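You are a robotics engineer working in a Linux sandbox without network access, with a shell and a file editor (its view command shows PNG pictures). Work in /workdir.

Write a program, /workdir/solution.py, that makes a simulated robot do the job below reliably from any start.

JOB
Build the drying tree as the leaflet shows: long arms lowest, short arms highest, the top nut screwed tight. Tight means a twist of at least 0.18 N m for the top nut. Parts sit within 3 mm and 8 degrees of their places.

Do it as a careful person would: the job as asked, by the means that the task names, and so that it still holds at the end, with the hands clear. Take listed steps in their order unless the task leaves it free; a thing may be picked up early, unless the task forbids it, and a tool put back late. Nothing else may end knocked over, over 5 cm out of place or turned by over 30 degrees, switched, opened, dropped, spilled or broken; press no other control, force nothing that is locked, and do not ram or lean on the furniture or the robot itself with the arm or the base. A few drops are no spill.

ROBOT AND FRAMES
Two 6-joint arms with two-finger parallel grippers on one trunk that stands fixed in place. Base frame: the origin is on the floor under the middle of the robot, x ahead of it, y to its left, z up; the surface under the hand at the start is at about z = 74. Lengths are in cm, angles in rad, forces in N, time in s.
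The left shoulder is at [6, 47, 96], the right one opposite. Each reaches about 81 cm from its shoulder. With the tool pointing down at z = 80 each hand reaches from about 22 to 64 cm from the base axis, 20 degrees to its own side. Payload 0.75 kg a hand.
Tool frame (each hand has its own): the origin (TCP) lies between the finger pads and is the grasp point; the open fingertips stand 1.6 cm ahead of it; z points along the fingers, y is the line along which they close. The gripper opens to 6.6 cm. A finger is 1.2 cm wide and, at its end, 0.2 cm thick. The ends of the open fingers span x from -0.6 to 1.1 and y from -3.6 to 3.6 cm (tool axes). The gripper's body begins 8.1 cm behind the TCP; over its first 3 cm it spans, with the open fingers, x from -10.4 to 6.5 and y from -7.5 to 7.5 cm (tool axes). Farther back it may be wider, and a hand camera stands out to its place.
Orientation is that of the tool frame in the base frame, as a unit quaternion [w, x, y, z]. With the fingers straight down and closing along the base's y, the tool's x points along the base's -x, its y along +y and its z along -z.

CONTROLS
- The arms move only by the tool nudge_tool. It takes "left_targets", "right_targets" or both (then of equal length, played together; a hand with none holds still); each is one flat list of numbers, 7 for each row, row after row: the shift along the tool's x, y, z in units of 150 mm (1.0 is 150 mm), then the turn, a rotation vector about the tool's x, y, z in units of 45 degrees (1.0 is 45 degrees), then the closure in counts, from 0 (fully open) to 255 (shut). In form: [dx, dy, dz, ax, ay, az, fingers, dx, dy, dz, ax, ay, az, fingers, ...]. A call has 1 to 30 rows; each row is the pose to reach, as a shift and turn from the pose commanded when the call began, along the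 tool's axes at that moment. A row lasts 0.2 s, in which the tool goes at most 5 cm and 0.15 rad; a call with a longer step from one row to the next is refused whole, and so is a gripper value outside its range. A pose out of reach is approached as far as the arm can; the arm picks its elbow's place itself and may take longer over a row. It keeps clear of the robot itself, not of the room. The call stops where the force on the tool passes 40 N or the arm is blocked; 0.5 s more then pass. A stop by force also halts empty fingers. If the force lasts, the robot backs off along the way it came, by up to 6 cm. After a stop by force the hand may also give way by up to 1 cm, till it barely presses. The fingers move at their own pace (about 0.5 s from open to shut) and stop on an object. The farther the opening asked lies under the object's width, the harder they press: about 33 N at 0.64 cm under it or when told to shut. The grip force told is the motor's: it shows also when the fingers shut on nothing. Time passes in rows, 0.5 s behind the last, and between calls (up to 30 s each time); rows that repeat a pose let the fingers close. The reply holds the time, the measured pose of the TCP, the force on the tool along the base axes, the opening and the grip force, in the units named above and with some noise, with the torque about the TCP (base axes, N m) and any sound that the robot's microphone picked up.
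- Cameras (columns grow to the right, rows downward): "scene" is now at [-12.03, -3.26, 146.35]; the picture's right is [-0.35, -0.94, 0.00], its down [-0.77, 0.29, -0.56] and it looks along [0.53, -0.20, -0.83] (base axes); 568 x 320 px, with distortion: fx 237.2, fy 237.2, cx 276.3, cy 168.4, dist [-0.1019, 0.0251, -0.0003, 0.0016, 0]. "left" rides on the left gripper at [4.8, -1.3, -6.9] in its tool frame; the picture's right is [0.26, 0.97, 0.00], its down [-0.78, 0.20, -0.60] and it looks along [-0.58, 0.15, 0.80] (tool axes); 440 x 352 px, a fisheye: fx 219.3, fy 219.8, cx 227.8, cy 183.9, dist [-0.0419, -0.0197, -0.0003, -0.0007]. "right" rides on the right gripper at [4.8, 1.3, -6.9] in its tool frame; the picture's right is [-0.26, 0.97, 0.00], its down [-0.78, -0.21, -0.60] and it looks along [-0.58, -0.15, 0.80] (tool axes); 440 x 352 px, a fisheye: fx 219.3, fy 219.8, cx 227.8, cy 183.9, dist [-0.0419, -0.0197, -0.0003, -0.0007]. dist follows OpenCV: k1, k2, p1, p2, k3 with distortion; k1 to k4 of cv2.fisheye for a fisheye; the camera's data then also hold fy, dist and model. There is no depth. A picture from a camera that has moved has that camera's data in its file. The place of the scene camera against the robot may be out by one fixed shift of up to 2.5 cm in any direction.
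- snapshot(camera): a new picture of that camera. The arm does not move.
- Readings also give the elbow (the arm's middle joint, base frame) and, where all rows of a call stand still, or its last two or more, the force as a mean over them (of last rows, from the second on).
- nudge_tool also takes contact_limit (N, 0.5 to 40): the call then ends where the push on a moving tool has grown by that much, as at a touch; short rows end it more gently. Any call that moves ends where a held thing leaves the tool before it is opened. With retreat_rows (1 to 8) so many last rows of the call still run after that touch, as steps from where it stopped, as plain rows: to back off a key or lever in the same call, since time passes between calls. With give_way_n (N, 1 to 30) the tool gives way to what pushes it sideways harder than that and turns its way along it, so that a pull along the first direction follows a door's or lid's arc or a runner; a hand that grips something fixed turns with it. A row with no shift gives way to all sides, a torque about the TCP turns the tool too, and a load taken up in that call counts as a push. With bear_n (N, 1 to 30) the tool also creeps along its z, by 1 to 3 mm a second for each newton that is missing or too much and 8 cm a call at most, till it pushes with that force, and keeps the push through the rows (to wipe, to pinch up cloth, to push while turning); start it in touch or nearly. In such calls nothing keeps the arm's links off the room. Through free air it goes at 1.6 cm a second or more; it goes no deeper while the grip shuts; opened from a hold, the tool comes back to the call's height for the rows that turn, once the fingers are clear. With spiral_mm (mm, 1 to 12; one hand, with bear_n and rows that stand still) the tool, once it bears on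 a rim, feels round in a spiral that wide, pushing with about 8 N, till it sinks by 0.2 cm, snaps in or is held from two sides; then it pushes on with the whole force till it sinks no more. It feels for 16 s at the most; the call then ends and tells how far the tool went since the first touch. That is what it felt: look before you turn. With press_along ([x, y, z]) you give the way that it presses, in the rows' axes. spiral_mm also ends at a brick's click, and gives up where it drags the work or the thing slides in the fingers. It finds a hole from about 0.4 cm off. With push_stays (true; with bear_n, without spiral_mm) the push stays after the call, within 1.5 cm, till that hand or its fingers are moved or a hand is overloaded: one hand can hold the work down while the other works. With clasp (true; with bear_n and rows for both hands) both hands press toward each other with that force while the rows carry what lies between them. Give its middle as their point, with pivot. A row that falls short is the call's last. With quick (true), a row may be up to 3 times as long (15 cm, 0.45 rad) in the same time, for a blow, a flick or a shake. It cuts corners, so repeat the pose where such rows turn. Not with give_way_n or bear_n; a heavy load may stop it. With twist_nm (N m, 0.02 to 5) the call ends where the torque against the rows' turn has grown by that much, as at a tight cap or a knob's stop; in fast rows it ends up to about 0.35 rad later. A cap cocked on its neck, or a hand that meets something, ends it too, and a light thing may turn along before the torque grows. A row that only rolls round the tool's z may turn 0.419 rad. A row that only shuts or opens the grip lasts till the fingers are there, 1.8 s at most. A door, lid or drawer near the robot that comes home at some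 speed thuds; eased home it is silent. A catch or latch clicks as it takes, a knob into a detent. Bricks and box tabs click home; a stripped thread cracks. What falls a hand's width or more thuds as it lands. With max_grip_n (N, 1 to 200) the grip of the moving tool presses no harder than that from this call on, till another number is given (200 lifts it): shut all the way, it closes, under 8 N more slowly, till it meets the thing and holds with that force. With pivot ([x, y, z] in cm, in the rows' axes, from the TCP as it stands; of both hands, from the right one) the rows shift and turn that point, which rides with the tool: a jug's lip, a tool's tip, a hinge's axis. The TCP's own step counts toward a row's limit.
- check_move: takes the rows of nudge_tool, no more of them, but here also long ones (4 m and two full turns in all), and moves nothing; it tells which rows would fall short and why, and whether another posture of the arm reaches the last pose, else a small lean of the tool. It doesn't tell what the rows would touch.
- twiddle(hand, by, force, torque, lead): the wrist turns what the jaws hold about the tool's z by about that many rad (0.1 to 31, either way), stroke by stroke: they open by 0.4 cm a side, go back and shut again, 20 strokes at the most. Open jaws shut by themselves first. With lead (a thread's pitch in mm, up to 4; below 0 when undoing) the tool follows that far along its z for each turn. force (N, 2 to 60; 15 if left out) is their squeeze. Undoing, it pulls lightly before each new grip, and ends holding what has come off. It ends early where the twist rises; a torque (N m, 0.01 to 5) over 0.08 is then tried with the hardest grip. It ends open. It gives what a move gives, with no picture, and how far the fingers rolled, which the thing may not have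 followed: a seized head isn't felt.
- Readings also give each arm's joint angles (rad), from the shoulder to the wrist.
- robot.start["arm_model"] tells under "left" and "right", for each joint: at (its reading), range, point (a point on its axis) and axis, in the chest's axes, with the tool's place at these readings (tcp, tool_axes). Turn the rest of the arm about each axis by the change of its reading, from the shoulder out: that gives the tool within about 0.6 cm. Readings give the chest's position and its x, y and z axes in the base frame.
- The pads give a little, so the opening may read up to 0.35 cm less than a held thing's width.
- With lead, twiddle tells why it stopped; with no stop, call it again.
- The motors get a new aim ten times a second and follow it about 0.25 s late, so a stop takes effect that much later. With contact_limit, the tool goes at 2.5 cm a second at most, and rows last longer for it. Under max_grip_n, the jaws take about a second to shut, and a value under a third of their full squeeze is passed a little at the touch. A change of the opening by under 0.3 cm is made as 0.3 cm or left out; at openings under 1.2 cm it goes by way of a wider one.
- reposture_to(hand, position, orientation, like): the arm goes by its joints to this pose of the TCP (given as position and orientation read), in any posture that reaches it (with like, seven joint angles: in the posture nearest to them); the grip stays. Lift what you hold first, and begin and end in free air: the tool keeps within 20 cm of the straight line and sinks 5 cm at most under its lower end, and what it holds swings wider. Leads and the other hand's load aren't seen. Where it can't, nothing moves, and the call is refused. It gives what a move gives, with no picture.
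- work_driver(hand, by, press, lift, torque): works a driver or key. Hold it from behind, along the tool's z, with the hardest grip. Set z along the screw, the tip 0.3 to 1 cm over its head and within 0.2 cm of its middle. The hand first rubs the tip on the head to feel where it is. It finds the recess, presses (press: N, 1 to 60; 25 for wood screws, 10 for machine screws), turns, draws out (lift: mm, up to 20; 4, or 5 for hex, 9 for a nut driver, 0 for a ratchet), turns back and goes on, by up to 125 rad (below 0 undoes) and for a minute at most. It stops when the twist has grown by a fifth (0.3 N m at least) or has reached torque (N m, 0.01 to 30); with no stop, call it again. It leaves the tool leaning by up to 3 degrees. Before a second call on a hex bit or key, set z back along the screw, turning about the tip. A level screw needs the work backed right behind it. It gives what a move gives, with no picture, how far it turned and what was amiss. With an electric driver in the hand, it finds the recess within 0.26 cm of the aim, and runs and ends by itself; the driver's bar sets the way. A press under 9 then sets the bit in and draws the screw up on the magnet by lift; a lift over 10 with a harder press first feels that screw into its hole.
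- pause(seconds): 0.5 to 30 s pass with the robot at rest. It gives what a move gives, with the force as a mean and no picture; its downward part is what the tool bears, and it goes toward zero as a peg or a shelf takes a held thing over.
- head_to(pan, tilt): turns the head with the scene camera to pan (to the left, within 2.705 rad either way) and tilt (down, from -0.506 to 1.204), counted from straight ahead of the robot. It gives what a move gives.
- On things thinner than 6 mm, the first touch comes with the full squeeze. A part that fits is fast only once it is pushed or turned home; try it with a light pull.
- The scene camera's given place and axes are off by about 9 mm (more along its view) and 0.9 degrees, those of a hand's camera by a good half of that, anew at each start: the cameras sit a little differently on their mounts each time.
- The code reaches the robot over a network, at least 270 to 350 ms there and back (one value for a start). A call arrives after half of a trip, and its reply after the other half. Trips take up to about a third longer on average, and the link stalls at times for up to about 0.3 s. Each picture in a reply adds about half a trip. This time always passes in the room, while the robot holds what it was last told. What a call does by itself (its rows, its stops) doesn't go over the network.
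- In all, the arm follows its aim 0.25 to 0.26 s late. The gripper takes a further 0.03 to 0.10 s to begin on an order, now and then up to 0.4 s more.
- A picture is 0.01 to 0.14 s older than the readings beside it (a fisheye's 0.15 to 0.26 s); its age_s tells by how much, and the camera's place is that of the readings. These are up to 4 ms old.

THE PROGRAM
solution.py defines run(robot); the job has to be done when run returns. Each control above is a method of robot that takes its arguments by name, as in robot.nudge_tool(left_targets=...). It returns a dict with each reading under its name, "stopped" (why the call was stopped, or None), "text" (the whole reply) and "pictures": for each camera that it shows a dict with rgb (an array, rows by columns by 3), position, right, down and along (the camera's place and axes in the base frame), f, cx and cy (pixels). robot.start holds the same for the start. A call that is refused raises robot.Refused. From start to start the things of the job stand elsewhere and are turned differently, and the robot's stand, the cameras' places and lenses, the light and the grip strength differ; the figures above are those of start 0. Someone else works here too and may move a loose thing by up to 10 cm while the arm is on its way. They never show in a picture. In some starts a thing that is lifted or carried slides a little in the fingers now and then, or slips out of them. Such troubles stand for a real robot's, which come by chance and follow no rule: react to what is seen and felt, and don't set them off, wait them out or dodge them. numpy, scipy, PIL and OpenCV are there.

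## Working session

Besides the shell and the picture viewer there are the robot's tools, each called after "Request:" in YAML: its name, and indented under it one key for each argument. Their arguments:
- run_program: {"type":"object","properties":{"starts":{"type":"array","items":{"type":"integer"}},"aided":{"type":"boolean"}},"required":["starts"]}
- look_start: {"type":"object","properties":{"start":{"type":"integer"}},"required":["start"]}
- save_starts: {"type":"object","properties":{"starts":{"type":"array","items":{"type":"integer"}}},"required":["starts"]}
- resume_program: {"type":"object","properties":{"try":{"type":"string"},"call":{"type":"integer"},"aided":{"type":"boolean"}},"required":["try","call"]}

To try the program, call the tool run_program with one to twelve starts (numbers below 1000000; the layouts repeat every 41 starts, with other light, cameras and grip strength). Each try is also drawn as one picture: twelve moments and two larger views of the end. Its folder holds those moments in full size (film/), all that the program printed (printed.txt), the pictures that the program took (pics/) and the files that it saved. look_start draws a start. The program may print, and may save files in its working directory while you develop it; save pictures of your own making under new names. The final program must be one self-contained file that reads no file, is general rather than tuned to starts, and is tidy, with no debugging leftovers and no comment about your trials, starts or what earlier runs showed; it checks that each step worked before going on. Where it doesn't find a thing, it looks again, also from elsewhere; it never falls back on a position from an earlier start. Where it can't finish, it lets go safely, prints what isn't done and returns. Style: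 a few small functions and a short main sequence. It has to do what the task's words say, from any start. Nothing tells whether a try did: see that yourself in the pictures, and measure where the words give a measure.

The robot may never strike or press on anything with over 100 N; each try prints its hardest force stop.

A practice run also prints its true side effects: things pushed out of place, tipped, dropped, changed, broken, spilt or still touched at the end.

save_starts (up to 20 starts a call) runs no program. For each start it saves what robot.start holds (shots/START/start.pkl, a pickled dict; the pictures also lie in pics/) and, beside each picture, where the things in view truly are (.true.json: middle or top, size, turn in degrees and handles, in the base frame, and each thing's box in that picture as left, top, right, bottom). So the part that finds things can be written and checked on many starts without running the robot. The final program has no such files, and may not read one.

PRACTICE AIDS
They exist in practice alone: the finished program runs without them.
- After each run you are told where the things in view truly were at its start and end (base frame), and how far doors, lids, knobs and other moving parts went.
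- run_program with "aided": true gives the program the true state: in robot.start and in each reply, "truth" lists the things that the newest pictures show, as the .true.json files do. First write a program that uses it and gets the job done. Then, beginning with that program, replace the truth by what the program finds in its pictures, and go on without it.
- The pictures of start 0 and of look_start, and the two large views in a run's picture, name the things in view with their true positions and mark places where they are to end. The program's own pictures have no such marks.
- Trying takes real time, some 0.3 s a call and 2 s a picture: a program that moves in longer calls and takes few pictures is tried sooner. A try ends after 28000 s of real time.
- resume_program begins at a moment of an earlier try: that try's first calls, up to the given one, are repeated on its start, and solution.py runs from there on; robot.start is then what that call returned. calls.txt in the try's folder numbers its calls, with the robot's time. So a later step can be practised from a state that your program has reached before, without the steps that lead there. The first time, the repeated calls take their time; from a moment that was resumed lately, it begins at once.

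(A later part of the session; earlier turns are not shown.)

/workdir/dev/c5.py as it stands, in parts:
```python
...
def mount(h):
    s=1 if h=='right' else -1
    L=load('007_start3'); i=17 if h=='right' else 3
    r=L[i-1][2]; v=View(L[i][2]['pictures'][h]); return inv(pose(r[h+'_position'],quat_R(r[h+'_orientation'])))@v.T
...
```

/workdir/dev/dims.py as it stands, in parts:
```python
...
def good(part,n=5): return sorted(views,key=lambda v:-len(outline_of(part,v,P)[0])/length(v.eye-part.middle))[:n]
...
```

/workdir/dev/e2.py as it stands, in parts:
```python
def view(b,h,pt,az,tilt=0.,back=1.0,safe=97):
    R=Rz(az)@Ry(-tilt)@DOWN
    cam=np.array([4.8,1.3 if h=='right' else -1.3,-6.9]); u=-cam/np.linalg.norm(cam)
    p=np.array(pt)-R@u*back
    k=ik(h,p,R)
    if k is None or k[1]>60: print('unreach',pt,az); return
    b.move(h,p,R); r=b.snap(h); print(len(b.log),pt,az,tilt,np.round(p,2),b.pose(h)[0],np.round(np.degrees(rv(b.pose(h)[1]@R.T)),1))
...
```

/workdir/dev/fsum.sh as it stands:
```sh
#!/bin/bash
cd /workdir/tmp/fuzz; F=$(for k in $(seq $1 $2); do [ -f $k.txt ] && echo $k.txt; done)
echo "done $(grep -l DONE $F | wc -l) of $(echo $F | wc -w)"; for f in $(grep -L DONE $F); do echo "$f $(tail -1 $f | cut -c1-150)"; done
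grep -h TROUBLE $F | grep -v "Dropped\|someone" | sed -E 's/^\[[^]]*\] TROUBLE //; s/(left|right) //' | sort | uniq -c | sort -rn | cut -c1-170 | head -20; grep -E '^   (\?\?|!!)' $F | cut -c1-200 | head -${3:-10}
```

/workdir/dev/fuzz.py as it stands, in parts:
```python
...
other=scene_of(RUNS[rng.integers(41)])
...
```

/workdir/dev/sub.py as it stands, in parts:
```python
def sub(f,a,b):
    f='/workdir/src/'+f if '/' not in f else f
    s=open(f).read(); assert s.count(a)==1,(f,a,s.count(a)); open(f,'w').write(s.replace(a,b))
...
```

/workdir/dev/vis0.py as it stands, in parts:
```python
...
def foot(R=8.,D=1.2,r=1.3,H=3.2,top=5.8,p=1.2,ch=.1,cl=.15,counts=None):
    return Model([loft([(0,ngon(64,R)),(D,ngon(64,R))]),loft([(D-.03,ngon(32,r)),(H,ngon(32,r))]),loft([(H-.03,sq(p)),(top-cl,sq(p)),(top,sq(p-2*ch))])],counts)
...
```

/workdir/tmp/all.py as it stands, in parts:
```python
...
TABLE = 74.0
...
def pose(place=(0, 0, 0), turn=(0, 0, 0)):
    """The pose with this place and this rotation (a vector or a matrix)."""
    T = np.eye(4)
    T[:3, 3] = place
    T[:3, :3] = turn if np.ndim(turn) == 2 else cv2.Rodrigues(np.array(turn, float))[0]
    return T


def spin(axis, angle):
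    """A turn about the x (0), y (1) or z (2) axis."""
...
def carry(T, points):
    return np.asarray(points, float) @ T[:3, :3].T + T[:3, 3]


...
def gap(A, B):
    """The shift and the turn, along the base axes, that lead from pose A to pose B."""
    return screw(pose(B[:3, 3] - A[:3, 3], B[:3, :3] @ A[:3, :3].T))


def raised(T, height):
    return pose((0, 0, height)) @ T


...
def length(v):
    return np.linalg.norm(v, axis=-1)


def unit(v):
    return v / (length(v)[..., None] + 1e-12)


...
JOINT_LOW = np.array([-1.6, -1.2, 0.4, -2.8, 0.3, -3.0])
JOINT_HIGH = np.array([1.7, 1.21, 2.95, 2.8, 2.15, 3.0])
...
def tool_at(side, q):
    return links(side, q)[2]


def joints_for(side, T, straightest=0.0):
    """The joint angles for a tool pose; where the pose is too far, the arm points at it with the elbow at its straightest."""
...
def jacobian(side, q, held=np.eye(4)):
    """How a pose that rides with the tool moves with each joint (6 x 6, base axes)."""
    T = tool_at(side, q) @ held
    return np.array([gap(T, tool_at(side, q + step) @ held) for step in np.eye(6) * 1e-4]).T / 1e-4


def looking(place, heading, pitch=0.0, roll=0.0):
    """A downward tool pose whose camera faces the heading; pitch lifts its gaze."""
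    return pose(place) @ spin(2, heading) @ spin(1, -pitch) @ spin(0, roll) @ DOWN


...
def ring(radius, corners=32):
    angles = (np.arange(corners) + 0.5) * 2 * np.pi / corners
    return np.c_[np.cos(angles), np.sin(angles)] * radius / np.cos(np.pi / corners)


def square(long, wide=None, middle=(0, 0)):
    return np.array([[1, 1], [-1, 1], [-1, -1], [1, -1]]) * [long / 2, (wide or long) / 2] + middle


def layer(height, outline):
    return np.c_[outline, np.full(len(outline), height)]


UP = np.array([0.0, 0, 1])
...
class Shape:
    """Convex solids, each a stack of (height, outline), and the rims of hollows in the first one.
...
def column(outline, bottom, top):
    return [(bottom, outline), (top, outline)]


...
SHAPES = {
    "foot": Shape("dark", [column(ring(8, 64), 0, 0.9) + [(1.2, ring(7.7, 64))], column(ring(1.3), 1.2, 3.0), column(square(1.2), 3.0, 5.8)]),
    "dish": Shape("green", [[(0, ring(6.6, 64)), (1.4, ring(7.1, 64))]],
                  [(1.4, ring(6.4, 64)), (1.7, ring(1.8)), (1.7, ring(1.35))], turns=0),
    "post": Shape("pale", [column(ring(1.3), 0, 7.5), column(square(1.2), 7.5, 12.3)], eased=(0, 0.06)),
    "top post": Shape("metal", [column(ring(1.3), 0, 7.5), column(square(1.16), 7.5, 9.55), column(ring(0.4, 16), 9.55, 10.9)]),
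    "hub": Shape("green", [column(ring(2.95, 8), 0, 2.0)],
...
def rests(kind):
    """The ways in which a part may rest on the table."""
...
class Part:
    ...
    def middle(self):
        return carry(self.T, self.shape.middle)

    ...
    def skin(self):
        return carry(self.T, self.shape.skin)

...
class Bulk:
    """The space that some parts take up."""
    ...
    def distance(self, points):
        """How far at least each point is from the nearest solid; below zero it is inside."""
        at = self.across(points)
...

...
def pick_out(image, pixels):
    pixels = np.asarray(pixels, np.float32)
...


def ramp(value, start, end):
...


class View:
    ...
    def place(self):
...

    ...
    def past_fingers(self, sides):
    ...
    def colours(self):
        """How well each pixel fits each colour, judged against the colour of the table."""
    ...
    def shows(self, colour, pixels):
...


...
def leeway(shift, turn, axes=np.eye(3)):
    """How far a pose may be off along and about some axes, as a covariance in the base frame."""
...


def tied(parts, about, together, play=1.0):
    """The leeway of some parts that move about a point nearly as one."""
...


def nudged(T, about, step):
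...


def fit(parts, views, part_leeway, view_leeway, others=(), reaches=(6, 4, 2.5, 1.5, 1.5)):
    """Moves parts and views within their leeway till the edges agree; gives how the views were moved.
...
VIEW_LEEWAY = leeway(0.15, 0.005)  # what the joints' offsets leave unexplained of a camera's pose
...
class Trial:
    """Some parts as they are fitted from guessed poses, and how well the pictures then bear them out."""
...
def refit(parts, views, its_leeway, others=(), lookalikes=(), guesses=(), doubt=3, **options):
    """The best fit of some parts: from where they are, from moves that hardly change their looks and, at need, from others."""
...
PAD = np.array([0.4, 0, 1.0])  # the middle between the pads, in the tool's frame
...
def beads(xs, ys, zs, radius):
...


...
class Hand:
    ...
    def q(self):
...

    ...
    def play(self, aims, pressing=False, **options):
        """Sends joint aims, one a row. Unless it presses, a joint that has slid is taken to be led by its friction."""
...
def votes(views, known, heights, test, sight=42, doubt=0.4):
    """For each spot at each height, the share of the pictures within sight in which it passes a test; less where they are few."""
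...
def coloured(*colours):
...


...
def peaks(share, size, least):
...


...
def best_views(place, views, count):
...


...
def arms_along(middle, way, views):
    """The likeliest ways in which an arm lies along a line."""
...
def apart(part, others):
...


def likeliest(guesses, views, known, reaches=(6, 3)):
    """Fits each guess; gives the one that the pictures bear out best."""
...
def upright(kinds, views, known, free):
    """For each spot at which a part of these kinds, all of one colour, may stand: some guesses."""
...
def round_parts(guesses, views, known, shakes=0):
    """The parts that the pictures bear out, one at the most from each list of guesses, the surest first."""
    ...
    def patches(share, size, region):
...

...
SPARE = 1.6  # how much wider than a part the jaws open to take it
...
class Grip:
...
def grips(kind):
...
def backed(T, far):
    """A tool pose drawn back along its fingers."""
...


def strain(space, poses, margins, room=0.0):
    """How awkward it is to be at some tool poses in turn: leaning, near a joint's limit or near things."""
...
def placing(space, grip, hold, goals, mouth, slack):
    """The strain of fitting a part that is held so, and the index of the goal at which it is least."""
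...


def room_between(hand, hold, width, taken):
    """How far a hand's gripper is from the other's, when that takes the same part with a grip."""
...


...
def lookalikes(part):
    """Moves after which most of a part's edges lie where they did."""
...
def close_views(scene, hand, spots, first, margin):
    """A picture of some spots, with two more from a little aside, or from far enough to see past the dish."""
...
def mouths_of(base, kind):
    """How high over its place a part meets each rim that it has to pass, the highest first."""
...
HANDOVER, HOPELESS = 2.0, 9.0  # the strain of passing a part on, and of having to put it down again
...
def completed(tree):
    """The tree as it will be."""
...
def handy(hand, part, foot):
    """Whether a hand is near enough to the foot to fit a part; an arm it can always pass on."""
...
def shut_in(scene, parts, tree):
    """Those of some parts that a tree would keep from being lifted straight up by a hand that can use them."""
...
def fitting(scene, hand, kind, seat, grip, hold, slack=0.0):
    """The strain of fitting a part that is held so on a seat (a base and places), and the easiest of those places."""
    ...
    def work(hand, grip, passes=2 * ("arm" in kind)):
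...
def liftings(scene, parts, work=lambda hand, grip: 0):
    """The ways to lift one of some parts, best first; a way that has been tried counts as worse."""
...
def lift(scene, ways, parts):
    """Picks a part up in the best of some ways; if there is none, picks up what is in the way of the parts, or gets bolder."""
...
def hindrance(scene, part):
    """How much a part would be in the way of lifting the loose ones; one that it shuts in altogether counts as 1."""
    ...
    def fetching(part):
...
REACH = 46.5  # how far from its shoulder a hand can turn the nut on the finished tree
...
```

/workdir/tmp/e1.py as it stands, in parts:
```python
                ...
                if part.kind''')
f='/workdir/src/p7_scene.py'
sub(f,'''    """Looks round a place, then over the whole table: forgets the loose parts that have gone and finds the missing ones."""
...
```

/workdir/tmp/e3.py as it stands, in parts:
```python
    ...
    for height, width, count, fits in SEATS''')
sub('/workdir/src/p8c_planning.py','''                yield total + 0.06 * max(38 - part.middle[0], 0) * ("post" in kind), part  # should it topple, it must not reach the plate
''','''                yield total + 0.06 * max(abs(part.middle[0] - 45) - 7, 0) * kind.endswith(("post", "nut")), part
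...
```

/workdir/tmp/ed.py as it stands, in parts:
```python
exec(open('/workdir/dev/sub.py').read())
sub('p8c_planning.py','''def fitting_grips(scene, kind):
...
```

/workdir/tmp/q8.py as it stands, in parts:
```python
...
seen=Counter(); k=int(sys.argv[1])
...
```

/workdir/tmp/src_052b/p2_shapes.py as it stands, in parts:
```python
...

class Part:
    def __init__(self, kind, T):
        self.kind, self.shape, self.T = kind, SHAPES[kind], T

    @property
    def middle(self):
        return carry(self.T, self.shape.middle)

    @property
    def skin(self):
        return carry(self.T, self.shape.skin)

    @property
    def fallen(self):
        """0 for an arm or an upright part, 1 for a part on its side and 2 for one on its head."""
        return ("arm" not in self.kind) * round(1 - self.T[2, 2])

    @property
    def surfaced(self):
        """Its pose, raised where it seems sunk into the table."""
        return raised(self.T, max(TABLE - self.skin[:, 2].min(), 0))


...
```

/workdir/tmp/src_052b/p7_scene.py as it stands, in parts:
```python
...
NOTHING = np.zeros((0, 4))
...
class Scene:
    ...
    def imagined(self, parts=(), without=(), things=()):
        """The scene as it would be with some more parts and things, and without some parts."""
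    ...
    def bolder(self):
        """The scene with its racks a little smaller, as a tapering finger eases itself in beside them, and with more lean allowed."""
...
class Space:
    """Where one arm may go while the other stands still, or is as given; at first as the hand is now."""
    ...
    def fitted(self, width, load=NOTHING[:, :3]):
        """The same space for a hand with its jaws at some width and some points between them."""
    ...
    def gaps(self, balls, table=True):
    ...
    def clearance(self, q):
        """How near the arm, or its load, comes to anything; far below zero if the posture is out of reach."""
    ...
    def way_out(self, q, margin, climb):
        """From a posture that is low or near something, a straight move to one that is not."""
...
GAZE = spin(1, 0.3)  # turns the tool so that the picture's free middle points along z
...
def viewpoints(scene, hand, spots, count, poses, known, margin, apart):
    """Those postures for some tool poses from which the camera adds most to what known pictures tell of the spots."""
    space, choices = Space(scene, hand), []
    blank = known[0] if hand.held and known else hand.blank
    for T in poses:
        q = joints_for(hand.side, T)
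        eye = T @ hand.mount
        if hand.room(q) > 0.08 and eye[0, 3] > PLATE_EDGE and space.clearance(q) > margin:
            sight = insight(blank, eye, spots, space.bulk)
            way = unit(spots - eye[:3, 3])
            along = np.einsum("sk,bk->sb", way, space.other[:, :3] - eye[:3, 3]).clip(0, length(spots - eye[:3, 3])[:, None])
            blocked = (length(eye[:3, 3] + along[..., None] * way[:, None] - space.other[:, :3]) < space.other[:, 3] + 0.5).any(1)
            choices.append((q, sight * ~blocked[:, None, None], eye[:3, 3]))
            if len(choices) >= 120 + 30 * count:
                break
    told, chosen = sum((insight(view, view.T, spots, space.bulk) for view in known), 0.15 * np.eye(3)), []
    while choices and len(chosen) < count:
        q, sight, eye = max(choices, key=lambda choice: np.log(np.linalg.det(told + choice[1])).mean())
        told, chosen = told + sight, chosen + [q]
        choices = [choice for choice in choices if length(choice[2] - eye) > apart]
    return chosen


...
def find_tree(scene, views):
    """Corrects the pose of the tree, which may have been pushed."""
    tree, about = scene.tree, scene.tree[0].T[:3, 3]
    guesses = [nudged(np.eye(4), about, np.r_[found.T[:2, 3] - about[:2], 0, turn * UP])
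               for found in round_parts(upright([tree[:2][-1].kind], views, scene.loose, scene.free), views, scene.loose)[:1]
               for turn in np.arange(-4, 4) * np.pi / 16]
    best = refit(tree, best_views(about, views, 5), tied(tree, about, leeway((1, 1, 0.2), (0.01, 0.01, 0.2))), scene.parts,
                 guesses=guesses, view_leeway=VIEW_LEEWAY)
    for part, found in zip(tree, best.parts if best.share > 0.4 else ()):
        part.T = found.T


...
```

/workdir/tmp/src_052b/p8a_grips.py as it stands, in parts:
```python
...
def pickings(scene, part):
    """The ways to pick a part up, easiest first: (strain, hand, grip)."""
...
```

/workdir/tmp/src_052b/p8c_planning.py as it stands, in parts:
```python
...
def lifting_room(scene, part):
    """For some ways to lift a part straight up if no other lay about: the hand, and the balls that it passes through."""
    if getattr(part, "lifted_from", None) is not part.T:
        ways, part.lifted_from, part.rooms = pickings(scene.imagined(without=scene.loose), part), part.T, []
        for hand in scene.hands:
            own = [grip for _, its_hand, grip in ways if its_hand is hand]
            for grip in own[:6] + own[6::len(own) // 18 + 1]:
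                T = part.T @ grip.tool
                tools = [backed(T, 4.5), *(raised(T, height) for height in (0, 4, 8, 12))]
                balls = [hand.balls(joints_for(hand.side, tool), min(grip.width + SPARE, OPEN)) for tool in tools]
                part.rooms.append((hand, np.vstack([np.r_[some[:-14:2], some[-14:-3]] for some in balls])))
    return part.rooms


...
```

```bash
cd /workdir && cat > tmp/wrap.txt <<'E'
@p1_:120
    """The joint angles for a tool pose; at one that is too far, the arm points with the elbow at its straightest."""
@p1_:124
    cosine = (wrist @ wrist - upper ** 2 - fore ** 2) / (2 * upper * fore)
    bend = max(np.arccos(np.clip(cosine, -1, 1)), straightest - crank)
@p2_:39
        columns = map(np.array, zip(*samples))
        self.points, self.along, self.weight, self.face, self.next_face, self.rounded, self.solid = columns
@p2_:68
    "foot": Shape("dark", [column(ring(8, 64), 0, 0.9) + [(1.2, ring(7.7, 64))], column(ring(1.3), 1.2, 3.0),
                           column(square(1.2), 3.0, 5.8)]),
@p2_:72
    "top post": Shape("metal", [column(ring(1.3), 0, 7.5), column(square(1.16), 7.5, 9.55),
                                column(ring(0.4, 16), 9.55, 10.9)]),
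@p2_:87
        long = shape.high[0, 0]
        turns = [spin(0, side), spin(0, -side), spin(1, 1.85 / long), spin(0, np.pi) @ spin(1, 0.9 / long)]
@p2_:89
        leans = {"foot": [0], "dish": [0], "nut": [0, 1.3, side, np.pi]}.get(kind, [0, side])
        turns = [spin(1, lean) for lean in leans]
@p3_:16
    padding = np.zeros((-pixels[..., 0].size % 1024 + 1024, 2), np.float32)
    flat = np.r_[pixels.reshape(-1, 2), padding].reshape(-1, 1024, 2)
@p3_:81
        in_jaws = self.jaw is not None and between & (pick_out(self.jaw, pixels) > 0.99)
        return (pick_out(self.clear, pixels) > 0.99) | in_jaws
@p3_:98
        view.T = self.hand.mount
        view.jaw = self.past_fingers([sign for sign in (1, -1) if sign * self.hand.mount[1, 3] > self.width / 2])
@p3_:106
        warm, leafy = (red - blue) / self.hand.vivid, (green - (red + blue) / 2) / self.hand.vivid
        light = (red + green + blue) / 3
@p3_:108
                "wood": (ramp(warm, 0.24, 0.42) * ramp(light, -1.6, -1.2)
                         * ramp(leafy + 0.02 * ramp(light, -0.3, 0), 0, 0.04)),
@p3_:111
        maps.update(dark=grey * ramp(light, -0.3, -0.5), pale=grey * ramp(light, -0.9, -0.6),
                    black=grey * ramp(light, -1.0, -1.2))
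@p3_:112
        maps["metal"] = np.maximum(maps["pale"], 0.8 * (1 - maps["wood"]) * (1 - maps["black"]))  # it mirrors things
@p3_:115
        grain = abs(light - cv2.GaussianBlur(light, (0, 0), 2)).clip(0, 0.06)
        maps["mesh"] = ramp(cv2.GaussianBlur(grain, (0, 0), 3), 0.012, 0.025)
@p3_:125
    """The edge samples that the camera sees: place, outward normal, direction, if it is a silhouette, and weight."""
@p3_:143
    """Seeks the part's edges within so many pixels: samples, normals, misses (cm), pixels per cm, trust and more."""
@p3_:162
    scale = length(outward)
    return points, normal, found / scale, scale, trust, silhouette, weight * ramp(length(onward), 0, 16)
@p3_:173
    levers = np.vstack([np.eye(6) - np.kron([[0, 1], [0, 0]], np.cross(np.eye(3), part.middle - about))
                        for part in parts])
@p3_:193
            index = np.r_[6 * i:6 * i + 6, 6 * j:6 * j + 6]
            terms.append((index, rows * scale[:, None], miss * scale, trust * weight, silhouette))
@p3_:199
                outer = weight * silhouette
                weighted = rows.T * weight - np.outer(rows.T @ outer, outer) / (weight @ silhouette + 9)
@p3_:211
    """How many of the part's edge samples the pictures bear out, how many they should show, and the weighed balance."""
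@p3_:230
        reaches = [step for step in (12, 9, 6, 4, 2.5, 1.5, 1.5) if step <= reach]
        fit(self.parts, views, [its_leeway], [view_leeway] * len(views), others, reaches)
@p3_:232
        self.merit = merits.sum() / len(views)
        self.share, self.shares = good.sum() / max(seen.sum(), 40), good / seen.clip(40)
@p3_:240
    """The best fit of some parts: from where they are, from moves that look alike and, at need, from other guesses."""
@p4_:19
BODY = np.array(beads((-5, -7.5, -10), (-1.2, 1.2), (-11, -13), 2.3)
                + beads((-0.7, 1.7), np.linspace(-6.2, 6.2, 7), [-9.3], 2.0)
@p4_:128
        """Takes a pose that rides with the tool straight to the goal, at so many cm a row, as far as it can go."""
@p4_:136
        """The change of the wrist and one more joint that gives a riding pose the goal's place and one of its turns."""
@p4_:140
            effect = wanted @ jacobian(self.side, self.q + change, held)[:, joints]
            change[joints] += np.linalg.solve(effect, wanted @ miss)
@p4_:144
        """Takes up what is left between a riding pose and its goal, till it touches down; tells if it is there."""
@p4_:164
        aims = [wrist + shoulder * (drop * part + lead * np.sign(drop)) + turn * way for part, way in shares]
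        self.play(aims, pressing=True)
@p4_:174
        """Turns the downward tool about the line between its pads, by the wrist alone; tells if nothing stopped it."""
@p4_:176
        pads = tool_at(self.side, start) @ pose(PAD)
        aims = np.linspace(start, start + step, int(abs(change) / 0.14) + 2)
@p4_:178
            miss = gap(tool_at(self.side, q) @ pose(PAD), pads)
            q[3:5] += np.linalg.solve(jacobian(self.side, q, pose(PAD))[:2, 3:5], miss[:2])
@p5_:38
        mask = np.uint8((view.colours[SHAPES[kind].colour] > 127) * view.clear)
        mask = cv2.morphologyEx(mask, cv2.MORPH_OPEN, np.ones((3, 3)))
@p5_:49
    """Finds the joints' offsets with which all pictures agree on the landmarks; gives the foot and the dish there."""
@p5_:58
        return np.array([view.eye + ray * (TABLE + 1 - view.eye[2]) / ray[2]
                         for (view, *_), ray in zip(sightings, rays)])
@p6_:15
    """For each spot at each height, the share of the near pictures in which it passes a test; less if they are few."""
@p6_:37
    step = [length(pick_out(view.rgb, pixels + out + 1.7 * unit(out))
                   - pick_out(view.rgb, pixels + out - 1.7 * unit(out)))
@p6_:84
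    return np.array([(x, 0, 0.6) for x in np.arange(-0.3, long - 0.2, 0.3)]
                    + [(0, 0, -z) for z in np.arange(0.3, 1.6, 0.15)]
@p6_:89
    """For each arm, how much of its core is wood in the pictures, less what shows the table or lies under it."""
@p6_:97
        grey = view.shows("pale", pixels) + view.shows("dark", pixels) - view.shows("black", pixels)
        table += weight * grey.clip(0, 1)
@p6_:125
        overturned = guess.T[2, 2] < -0.8 and wood > 0  # an arm looks much the same upside down, but seldom lies so
        return good - 0.45 * seen + 25 * wood - 100 * overturned
@p6_:133
    """Fits a part that is only half borne out anew, from random jolts: it may lean, or its shine may mislead."""
@p6_:139
            guesses = [Part(part.kind, nudged(part.T, part.middle, jolt)) for jolt in jolts]
            part = likeliest(guesses, views, known, (4, 2))
@p6_:145
    share = votes(views, known, [shape.high[0, -1] / 2], coloured(shape.colour))[0]
    return peaks(free * share, 0.55 * shape.high[0, 0], 0.35)[:8]
@p6_:156
        yield [Part(kind, pose((*seed, TABLE), yaw * UP))
               for kind in kinds for yaw in np.arange(max(shape.turns, 1)) * np.pi / 8]
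@p6_:173
                 for kind in kinds for rest in rests(kind)[1:] for slide in slides
                 for roll in (0, np.pi / 4)[:1 + SHAPES[kind].turns]]
@p6_:180
        possible = [part for part in parts if part.middle[0] > 21.5 and apart(part, known)]
        return sorted(possible, key=lambda part: -part.share)
@p6_:197
                before = arm
                guesses = arms_along(carry(arm.T, (arm.shape.middle[0], 0, 0.6)), arm.T[:3, 0], near)[:count]
@p6_:209
def find_parts(views, known, free=True, groups=("foot", "dish", "hub", "nut", "post", "arm", "arm"),
               stances=(upright,), shakes=0):
@p6_:224
        cells = (ndimage.gaussian_filter(share, size / 20) > 0.58) & region
        return ndimage.binary_opening(cells, np.ones((size, size)))
@p6_:228
    groups, count = ndimage.label(ndimage.binary_dilation(rails, np.ones((27, 7))))
    racks = np.zeros(x.shape, np.uint8)
@p6_:232
    textured = (x > 58) & (ndimage.gaussian_filter(mesh, 4) > 0.3)
    large = patches(np.maximum(foreign, 0.7 * mesh + 0.4 * foreign), 23, textured) | (x > 84)
@p7_:47
        scene.parts = [part for part in self.parts if part not in without] + [*parts]
        scene.things = self.things + [*things]
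@p7_:51
        """The scene with slightly smaller racks, as a tapering finger eases in beside them, and more lean allowed."""
@p7_:111
        """Postures that lead to the goal, a long way high up; the margin shrinks only where there is no other way."""
@p7_:113
        start = self.hand.read.clip(JOINT_LOW, JOINT_HIGH) + self.hand.offset
        first, last = (self.way_out(q, margin, long) for q in (start, goal))
@p7_:143
        """A free way between two postures: straight, over things, or by two trees of random steps that meet."""
@p7_:199
    weight = seen * np.minimum(1, (22 / length(sight)) ** 2)
    return weight[:, None, None] * (np.eye(3) - way[:, None] * way[..., None])
@p7_:206
        spot = spots[chance.integers(len(spots))]
        gaze = looking(spot, chance.uniform(-np.pi, np.pi), np.pi / 2 - chance.uniform(*rises))
@p7_:207
        eye = gaze @ pose((0, 0, -chance.uniform(*distances))) @ spin(2, chance.normal(0, 0.5))
        yield eye @ GAZE @ pose(-hand.mount[:3, 3])
@p7_:220
            middles, radii = space.other[:, :3], space.other[:, 3]
            along = np.einsum("sk,bk->sb", way, middles - eye[:3, 3]).clip(0, length(spots - eye[:3, 3])[:, None])
@p7_:221
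            blocked = (length(eye[:3, 3] + along[..., None] * way[:, None] - middles) < radii + 0.5).any(1)
@p7_:291
               for found in round_parts(bases, views, scene.loose)[:1]
@p7_:293
    together = tied(tree, about, leeway((1, 1, 0.2), (0.01, 0.01, 0.2)))
    best = refit(tree, best_views(about, views, 5), together, scene.parts, guesses=guesses, view_leeway=VIEW_LEEWAY)
@p7_:294
@p7_:300
    """Looks round a place, then everywhere; forgets parts that have gone, finds missing ones, gives the pictures."""
@p8a:15
    """A part's pose in the tool's frame, its width there, and whether it can be fitted, or stood up, when held so."""
@p8a:32
    """Where the pads may lie: a frame along whose y they close, the width, the tilts, and if it is for fitting."""
@p8a:38
            across = pose((along, 0, 0.6)) @ spin(0, roll * np.pi / 2)
            yield across @ pose((0, 0, 0.25), (0, 0, flip)), 1.2, slight, False
@p8a:106
    """Handovers to some grips of the other hand: (strain, the giver's posture, grip). Low ones are easier."""
@p8a:111
        T = looking(place, chance.uniform(-np.pi, np.pi), *chance.normal(0, 0.55, 2))
        T = T @ pose(-carry(grip.hold, part.shape.middle))
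@p8a:113
        if (taker.room(its := joints_for(taker.side, T)) > 0.12 and giver.room(q := joints_for(giver.side, G)) > 0.12
                and giving.clearance(q) > 3):
@p8a:116
            away = joints_for(giver.side, backed(G, 4))
            if total < np.inf and leaving.fitted(giver.width + SPARE).clearance(away) > 1:
@p8b:13
    """Corrects a part's pose by close pictures and tells how well they bear it out; the newest must show it, too."""
@p8b:14
    steps = scene.chance.multivariate_normal(np.zeros(6), its_leeway, 24)
    guesses = [nudged(np.eye(4), part.middle, step) for step in steps]
@p8b:93
    slides = lookalikes(part) if "arm" in part.kind else []
    slides += [pose(-far * part.T[:3, 2]) for far in (0.7, 1.4) if "post" in part.kind]
@p8b:102
    wanted = [grip for grip in grips(part.kind)
              if work(grip) < HOPELESS and room_between(giver, giver.hold, giver.width, grip) > 0.8]
@p8b:160
    near = (length(spots[:, :2] - seat[:2]) < 3.5) & (spots[:, 2] > seat[2] - 0.45)
    return close_views(scene, hand, spots[near], first, 1.1)
@p8b:193
    """Lifts the held part off a rim, sets it straight and lowers it onto an aim; gives how far from that it stops."""
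@p8b:245
    """How high a part that was let go sits over its place on the stem, and how well it is borne out there."""
@p8b:250
    stem = [other.T for other in group[1:]]
    trials = [Trial(group, [base.T @ place @ pose((0, 0, height)), *stem], views, together, scene.parts, reach)
@p8b:258
    """Slides the held part down to its place, lets go and tells whether it is home; if not, it is taken again."""
@p8c:27
    reach = {"nut": 49, "dish": 69}.get(part.kind, 62)
    return "arm" in part.kind or length((foot.T[:3, 3] - hand.shoulder)[:2]) < reach
@p8c:31
    """For some ways to lift a part straight up if no other lay about: the hand, and the balls that it sweeps."""
@p8c:51
            handy(hand, part, tree[0]) and (bulk.distance(room[:, :3]) - room[:, 3]).min() > 1.1
            for hand, room in part.rooms)
@p8c:71
    space = Space(scene, hand, [hand.fellow.held], NOTHING)
    total, k = placing(space, grip, hold, goals, mouths_of(base, kind)[0], slack)
@p8c:79
        strains = [(grip, fitting(scene, hand, kind, seat, grip, grip.hold, slack)[0])
                   for grip in grips(kind) if grip.fits]
@p8c:90
        hopeful = [grip for grip in grips(kind) if work(hand, grip, passes) < HOPELESS]
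        return sorted(hopeful, key=lambda grip: work(hand, grip, passes))
@p8c:96
            relay = 0 if usable[hand] else 1 + abs(grip.hold[0, 2] + 0.55)  # leaning outward, it reaches far across
@p8c:129
    """Picks a part up in the best of some ways; with none, picks up what is in the way of the parts, or gets bolder."""
@p8c:144
    """Places for the held part that the hand reaches, clear of all things and the planned tree: (strain, part there).
@p8c:146
    The fingertips may meet the table first, so that the part has a small drop. What can roll is kept mid-table.
@p8c:152
        spot = pose(chance.uniform((26, -58, 0), (64, 58, 0)), yaw * UP)
        part = Part(kind, spot @ ways[chance.integers(len(ways))] @ spin(2, roll))
@p8c:154
        if (T[2, 2] < 0 and hand.room(joints_for(hand.side, T)) > 0.08
                and skin[:, 0].min() > 25 and abs(skin[:, 1]).max() < 59):
@p8c:155
            room = np.min([space.bulk.distance(skin), planned.distance(skin), space.gaps(layer(0, skin), table=False)])
            poses = raised(T, drop), backed(T, 3.5), raised(T, 3)
@p8c:156
            if room > margin and (total := strain(empty, poses, (0.05, 0.7, 0.7))) < np.inf:
@p8c:163
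    bulk = Bulk([part])
    near = [other for other in scene.loose if other.kind != "foot" and length(other.middle - part.middle) < 28]
@p8c:169
    """Where the held part is out of the way and easy to fetch in its turn, or easy for the other hand to move on."""
@p8c:182
            outside = (spot for spot in spots + across[:40] if not shut_in(then, [spot[1]], stage))
@p8c:183
            return min([*itertools.islice(outside, 10), *across[:8]],
                       key=lambda spot: spot[0] + 4 * hindrance(scene, spot[1]) + fetching(spot[1]))[1].T
@p8c:222
            urgent = shut_in(scene, parts, scene.planned)
            lift(scene, liftings(scene, urgent, work) or liftings(scene, parts, work), parts)
@p8c:246
    shares = np.linspace(1, 0, int(length(way[:2]) / 3) + 1, endpoint=False)
    return [Part("foot", nudged(foot.T, foot.T[:3, 3], way * share)) for share in shares]
@p8c:257
    """Where the foot is to stand: in a hand's reach for the nut, no arm aimed at its shoulder, little to clear away."""
@p8c:259
    for hand, far, bearing in itertools.product(scene.hands, REACH - np.array([0, 1.5, 3]), np.arange(0.3, 1.1, 0.025)):
@p8c:266
            discs = np.array([(*part.T[:2, 3], TABLE + 1, 8) for part in way])
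            if place[0] > 30.5 and space.gaps(discs, table=False).min() > 0.5:
@p8c:272
            tree = completed([Part("foot", site)])
            others = [part for part in scene.loose if part.kind not in ("foot", "dish")]
@p8c:276
            cost += sum(3 if "arm" in part.kind and part.T[2, 2] > 0.9 else 1 for part in moved)
            best = min(best, (cost, site), key=lambda pair: pair[0])
@p8c:277
@p8c:288
        space = Space(scene, hand, [foot], NOTHING).fitted(grip.width + SPARE)
        total += strain(space, (end, backed(end, 3.5)), (0.05, 0.7))
@p8c:290
            total += 3 * abs(start[:3, 0] @ unit(way[:3]))
            ways.append((total + 0.3 * scene.tries[foot, hand, grip], hand, grip))
@p9_:53
    """Empties the hands and looks how things stand; a part that fell, was lost twice or is stuck is sought anew."""
E
pgrep -f fuzz.py | wc -l
export OMP_NUM_THREADS=1 OPENBLAS_NUM_THREADS=1
for k in 200 201; do (timeout 550 python3 dev/fuzz.py $k > tmp/ref_$k.txt 2>&1 &) ; done; sleep 15
python3 - <<'E'
import re,glob
blocks=re.split(r'^@(p\w\w):(\d+)\n',open('tmp/wrap.txt').read(),flags=re.M)[1:]
ed={}
for f,n,t in zip(blocks[::3],blocks[1::3],blocks[2::3]): ed.setdefault(f,{})[int(n)]=t
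for f,e in ed.items():
    p=glob.glob(f'src/{f}*.py')[0]; L=open(p).readlines()
    for n,t in e.items(): L[n-1]=t
    open(p,'w').write(''.join(L))
exec(open('dev/sub.py').read())
sub('p7_scene.py','''    tree, about = scene.tree, scene.tree[0].T[:3, 3]
''','''    tree, about = scene.tree, scene.tree[0].T[:3, 3]
    bases = upright([tree[:2][-1].kind], views, scene.loose, scene.free)
''')
E
cat src/p*.py > tmp/all.py; python3 -m py_compile tmp/all.py; wc -l tmp/all.py; awk 'length>120' tmp/all.py; cat dev/resurvey.py | head -30
```

```text
0
2321 tmp/all.py
"""replays survey() on the logged pictures of runs"""
exec(open('/workdir/dev/lib.py').read())
import re,os
def resurvey(run,verbose=False):
    global look_round
    L,S,base,at=session(run); f=f'/workdir/runs/{run}/trace.txt'
    end=int(re.search(r'\[(\d+)\|.*surveyed',open(f).read()).group(1)) if os.path.exists(f) else len(L)
    ns=snaps(L,base,1,end); sides=[L[n-1][1]['camera'] for n in ns]
    cuts=[0]+[k for k in range(1,len(ns)) if sides[k]=='left' and sides[k-1]=='right']+[len(ns)]
    rounds=[ns[a:b] for a,b in zip(cuts,cuts[1:])]; sc=Scene(Stub(run)); used=[]
    def look_round(scene,*a):
        out=[]; used.append(dict(missing(scene.parts)))
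        for n in (rounds.pop(0) if rounds else []):
            s=Scene(Stub(run)); set_state(s,S[n]); k=L[n-1][1]['camera']=='right'
            out.append(View(L[n-1][2]['pictures'][sc.hands[k].side],sc.hands[k],s.hands[1-k].balls()))
        return out
    survey(sc); old=at(end)[0]
    return sc,old,used
if __name__=='__main__':
    if os.environ.get('V'):
        _l=likeliest
        def likeliest(g,v,k):
            a=screw(g[0].T)[:2] if g else 0; r=_l(g,v,k)
            if g and 'arm' not in g[0].kind: print('   ',g[0].kind,a,screw(g[0].T)[:2],[round(x.share,2) for x in g if hasattr(x,'share')][:4],r is not None,[np.degrees(h.offset).round(1) for h in {x.hand:0 for x in v}] if g[0].kind=='dish' else '')
            return r
    for run in sys.argv[1:]:
        t=time.time(); sc,old,used=resurvey(run)
        far=max(min(length(p.middle-q.middle) for q in sc.parts+[Part(p.kind,np.eye(4))] if q.kind==p.kind) for p in old.parts)
        print(run,'rounds',len(used),'first missing',[k for k in ('foot','dish','hub') if k in used[1]],'missing',dict(missing(sc.parts)),f'moved {far:.2f} {time.time()-t:.0f}s',flush=True)
        pickle.dump(([(p.kind,p.T) for p in sc.parts],[(h.offset,h.mount,h.white,h.vivid) for h in sc.hands],None,sc.things),open(f'/workdir/tmp/det_{run}.pkl','wb'))
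```

```bash
cd /workdir && export OMP_NUM_THREADS=1 OPENBLAS_NUM_THREADS=1; while pgrep -f "dev/fuzz.py 20" >/dev/null; do sleep 5; done; for k in 200 201; do timeout 380 python3 dev/fuzz.py $k > tmp/new_$k.txt 2>&1 & done; wait; for k in 200 201; do tail -n1 tmp/ref_$k.txt; diff <(sed -E 's/\|[0-9]+c\]/]/' tmp/ref_$k.txt) <(sed -E 's/\|[0-9]+c\]/]/' tmp/new_$k.txt) | head -5; done; grep -c handover tmp/new_20?.txt;  dev/fsum.sh 150 165 0
```

```text
[1225|2760s|100c] DONE
[1092|2494s|71c] DONE
tmp/new_200.txt:16
tmp/new_201.txt:9
done 16 of 16
```

```bash
cd /workdir && export OMP_NUM_THREADS=1 OPENBLAS_NUM_THREADS=1; python3 dev/resurvey.py 052_start578 & python3 dev/resurvey.py 052_start600; wait; cat dev/lib.py | head -40; python3 - <<'E'
import ast,builtins,re
src=open('/workdir/tmp/all.py').read(); t=ast.parse(src)
# names defined at top level but never used, and names used but never bound
defs=set()
for n in t.body:
    if isinstance(n,(ast.FunctionDef,ast.ClassDef)): defs.add(n.name)
    elif isinstance(n,ast.Assign): defs|={x.id for tt in n.targets for x in ast.walk(tt) if isinstance(x,ast.Name)}
    elif isinstance(n,(ast.Import,ast.ImportFrom)): defs|={a.asname or a.name for a in n.names}
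used={x.id for x in ast.walk(t) if isinstance(x,ast.Name) and isinstance(x.ctx,ast.Load)}
print('unused',defs-used)
attrs={x.attr for x in ast.walk(t) if isinstance(x,ast.Attribute) and isinstance(x.ctx,ast.Load)}
print('unused methods',[m.name for c in t.body if isinstance(c,ast.ClassDef) for m in c.body if isinstance(m,ast.FunctionDef) and m.name not in attrs])
print('unused attrs',{x.attr for x in ast.walk(t) if isinstance(x,ast.Attribute) and isinstance(x.ctx,ast.Store)}-attrs)
fs=[f for f in t.body if isinstance(f,ast.FunctionDef)]+[m for c in t.body if isinstance(c,ast.ClassDef) for m in c.body if isinstance(m,ast.FunctionDef)]
for f in fs:
    st={x.id for x in ast.walk(f) if isinstance(x,ast.Name) and isinstance(x.ctx,ast.Store)}|{a.arg for a in ast.walk(f) if isinstance(a,ast.arg)}|{g.name for g in ast.walk(f) if isinstance(g,ast.FunctionDef) and g is not f}
    ld={x.id for x in ast.walk(f) if isinstance(x,ast.Name) and isinstance(x.ctx,ast.Load)}
    if ld-st-defs-set(dir(builtins)): print('UNDEFINED',f.name,ld-st-defs-set(dir(builtins)))
    if st-ld-{'_','self'}: print('unused local',f.name,st-ld-{'_','self'})
print(len(fs),'functions; longest',sorted(((f.end_lineno-f.lineno+1,f.name) for f in fs),reverse=True)[:8])
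E
```

```text
052_start578 rounds 2 first missing [] missing {} moved 0.00 42s
052_start600 rounds 2 first missing [] missing {} moved 0.00 42s
import glob,pickle,sys,time
sys.path.insert(0,'/workdir/dev')
from mont import load,mont,crop
for _f in sorted(glob.glob('/workdir/src/p[1-9]*.py')): exec(compile(open(_f).read(),_f,'exec'))
np.set_printoptions(suppress=True,linewidth=200,precision=2)
class Stub:
    def __init__(s,run): s.start=pickle.load(open(f'/workdir/runs/{run}/start.pkl','rb'))
def overlay(view,parts,others=(),s=2,box=None,rot=True,mask=True):
    rgb=np.uint8(view.rgb.clip(0,255)); im=np.ascontiguousarray(rgb[...,::-1])
    if mask: im=np.uint8(im*np.where(view.clear[...,None]>.5,1,[1,1,.6])+np.where(view.clear[...,None]>.5,0,[40,0,0]).clip(0,255-im))
    box=box or (0,0,440,352); im=cv2.resize(im[box[1]:box[3],box[0]:box[2]],None,fx=s,fy=s,interpolation=cv2.INTER_CUBIC)
    for p in parts:
        for u,v in (view.project(outline_of(p,view,others)[0])-box[:2]+.5)*s-.5: cv2.circle(im,(int(round(u*4)),int(round(v*4))),2,(0,0,255),-1,cv2.LINE_AA,2)
    return np.ascontiguousarray(im[::-1,::-1]) if rot else im
NAMES={'drying tree foot':'foot','drip dish':'dish','threaded top post':'top post','top nut':'nut'}
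def truth_of(L):
    T={}
    for n,k,r in L:
        for t in r.get('truth',[]): T[(t['name'],tuple(t['centre']))]=t
    return list(T.values())
def survey_views(run):
    L=load(run); R=Stub(run); hands=[Hand(R,s) for s in ('left','right')]
    pics=[(hands[k['camera']=='right'],r['pictures'][k['camera']]) for n,k,r in L if n=='snapshot' and k['camera']!='scene']
    for h in hands:
        vs=[View(p,h) for g,p in pics if g is h]; h.white,h.vivid=palette(vs); h.mount=true_mount(vs)
    return L,hands,[View(p,h) for h,p in pics]
def truth_parts(L,kinds=('foot','dish','hub','post','top post','nut')):
    out=[]
    for t in truth_of(L):
        k=NAMES.get(t['name'],t['name'])
        if k in kinds: out.append(Part(k,pose([*t['centre'][:2],TABLE],(0,0,np.radians(t['yaw'])))))
    return out
def topmap(parts,share=None,s=2):
    im=np.zeros((190*s,391*s,3),np.uint8) if share is None else cv2.resize(np.uint8(np.clip(share,0,1)*255),None,fx=s,fy=s,interpolation=cv2.INTER_NEAREST)
    for p in parts:
        for x,y in ((carry(p.T,p.shape.points[::2])[:,:2]-CORNER)/CELL+.5)*s:
            if 0<=x<190*s and 0<=y<391*s: im[int(x),int(y)]=(255,255,255)
    return np.ascontiguousarray(im[::-1,::-1])
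def compare(P,L):
    out=[]
unused set()
unused methods []
unused attrs {'lifted_from'}
unused local coloured {'spots'}
UNDEFINED build {'new'}
UNDEFINED run {'trouble'}
UNDEFINED play {'refusal'}
208 functions; longest [(29, 'fit'), (28, 'drag'), (27, 'choose_site'), (25, 'take'), (25, 'bars'), (23, 'rough_offsets'), (22, 'viewpoints'), (22, 'survey')]
```

```bash
cd /workdir && python3 - <<'E'
exec(open('dev/sub.py').read())
sub('p2_shapes.py','''class Part:
    def __init__(self, kind, T):
        self.kind, self.shape, self.T = kind, SHAPES[kind], T
''','''class Part:
    """One piece of the kit at a pose."""

    def __init__(self, kind, T):
        self.kind, self.shape, self.T = kind, SHAPES[kind], T
        self.share = 0.0  # how much of its outline the pictures bore out when it was found
        self.rooms, self.lifted_from = [], None  # the room that a hand needs to lift it, and the pose that this is for
''')
sub('p8c_planning.py','''    if getattr(part, "lifted_from", None) is not part.T:
        ways, part.lifted_from, part.rooms = pickings(scene.imagined(without=scene.loose), part), part.T, []
''','''    if part.lifted_from is not part.T:
        part.rooms, part.lifted_from = [], part.T
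        ways = pickings(scene.imagined(without=scene.loose), part)
''')
E
export OMP_NUM_THREADS=1 OPENBLAS_NUM_THREADS=1; timeout 380 python3 dev/fuzz.py 201 > tmp/new_201.txt 2>&1; diff <(sed -E 's/\|[0-9]+c\]/]/' tmp/ref_201.txt) <(sed -E 's/\|[0-9]+c\]/]/' tmp/new_201.txt) | head -5; tail -n1 tmp/new_201.txt
dev/build.sh dev/trace.py dev/job.py; cp -r src tmp/src_053; (nohup dev/fuzz.sh 202 250 1 >/dev/null 2>&1 &)
```

```text
[1092|2494s|75c] DONE
2444 solution.py
```

```bash
cd /workdir; ls runs | tail -3; wc -l solution.py; diff -r src tmp/src_053 && echo same; cat src/p*.py dev/logbot.py dev/trace.py dev/job.py | cmp - solution.py && echo built; pgrep -af fuzz.py; free -m
```

```text
052_start600
052_start602
052_start606
2444 solution.py
same
built
16450 xargs -P1 -I{} sh -c nice -n 19 timeout 1200 python3 dev/fuzz.py {} > tmp/fuzz/{}.txt 2>&1
16482 sh -c nice -n 19 timeout 1200 python3 dev/fuzz.py 209 > tmp/fuzz/209.txt 2>&1
16483 timeout 1200 python3 dev/fuzz.py 209
               total        used        free      shared  buff/cache   available
Mem:            3984         508        3118          13         651        3476
Swap:              0           0           0
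```

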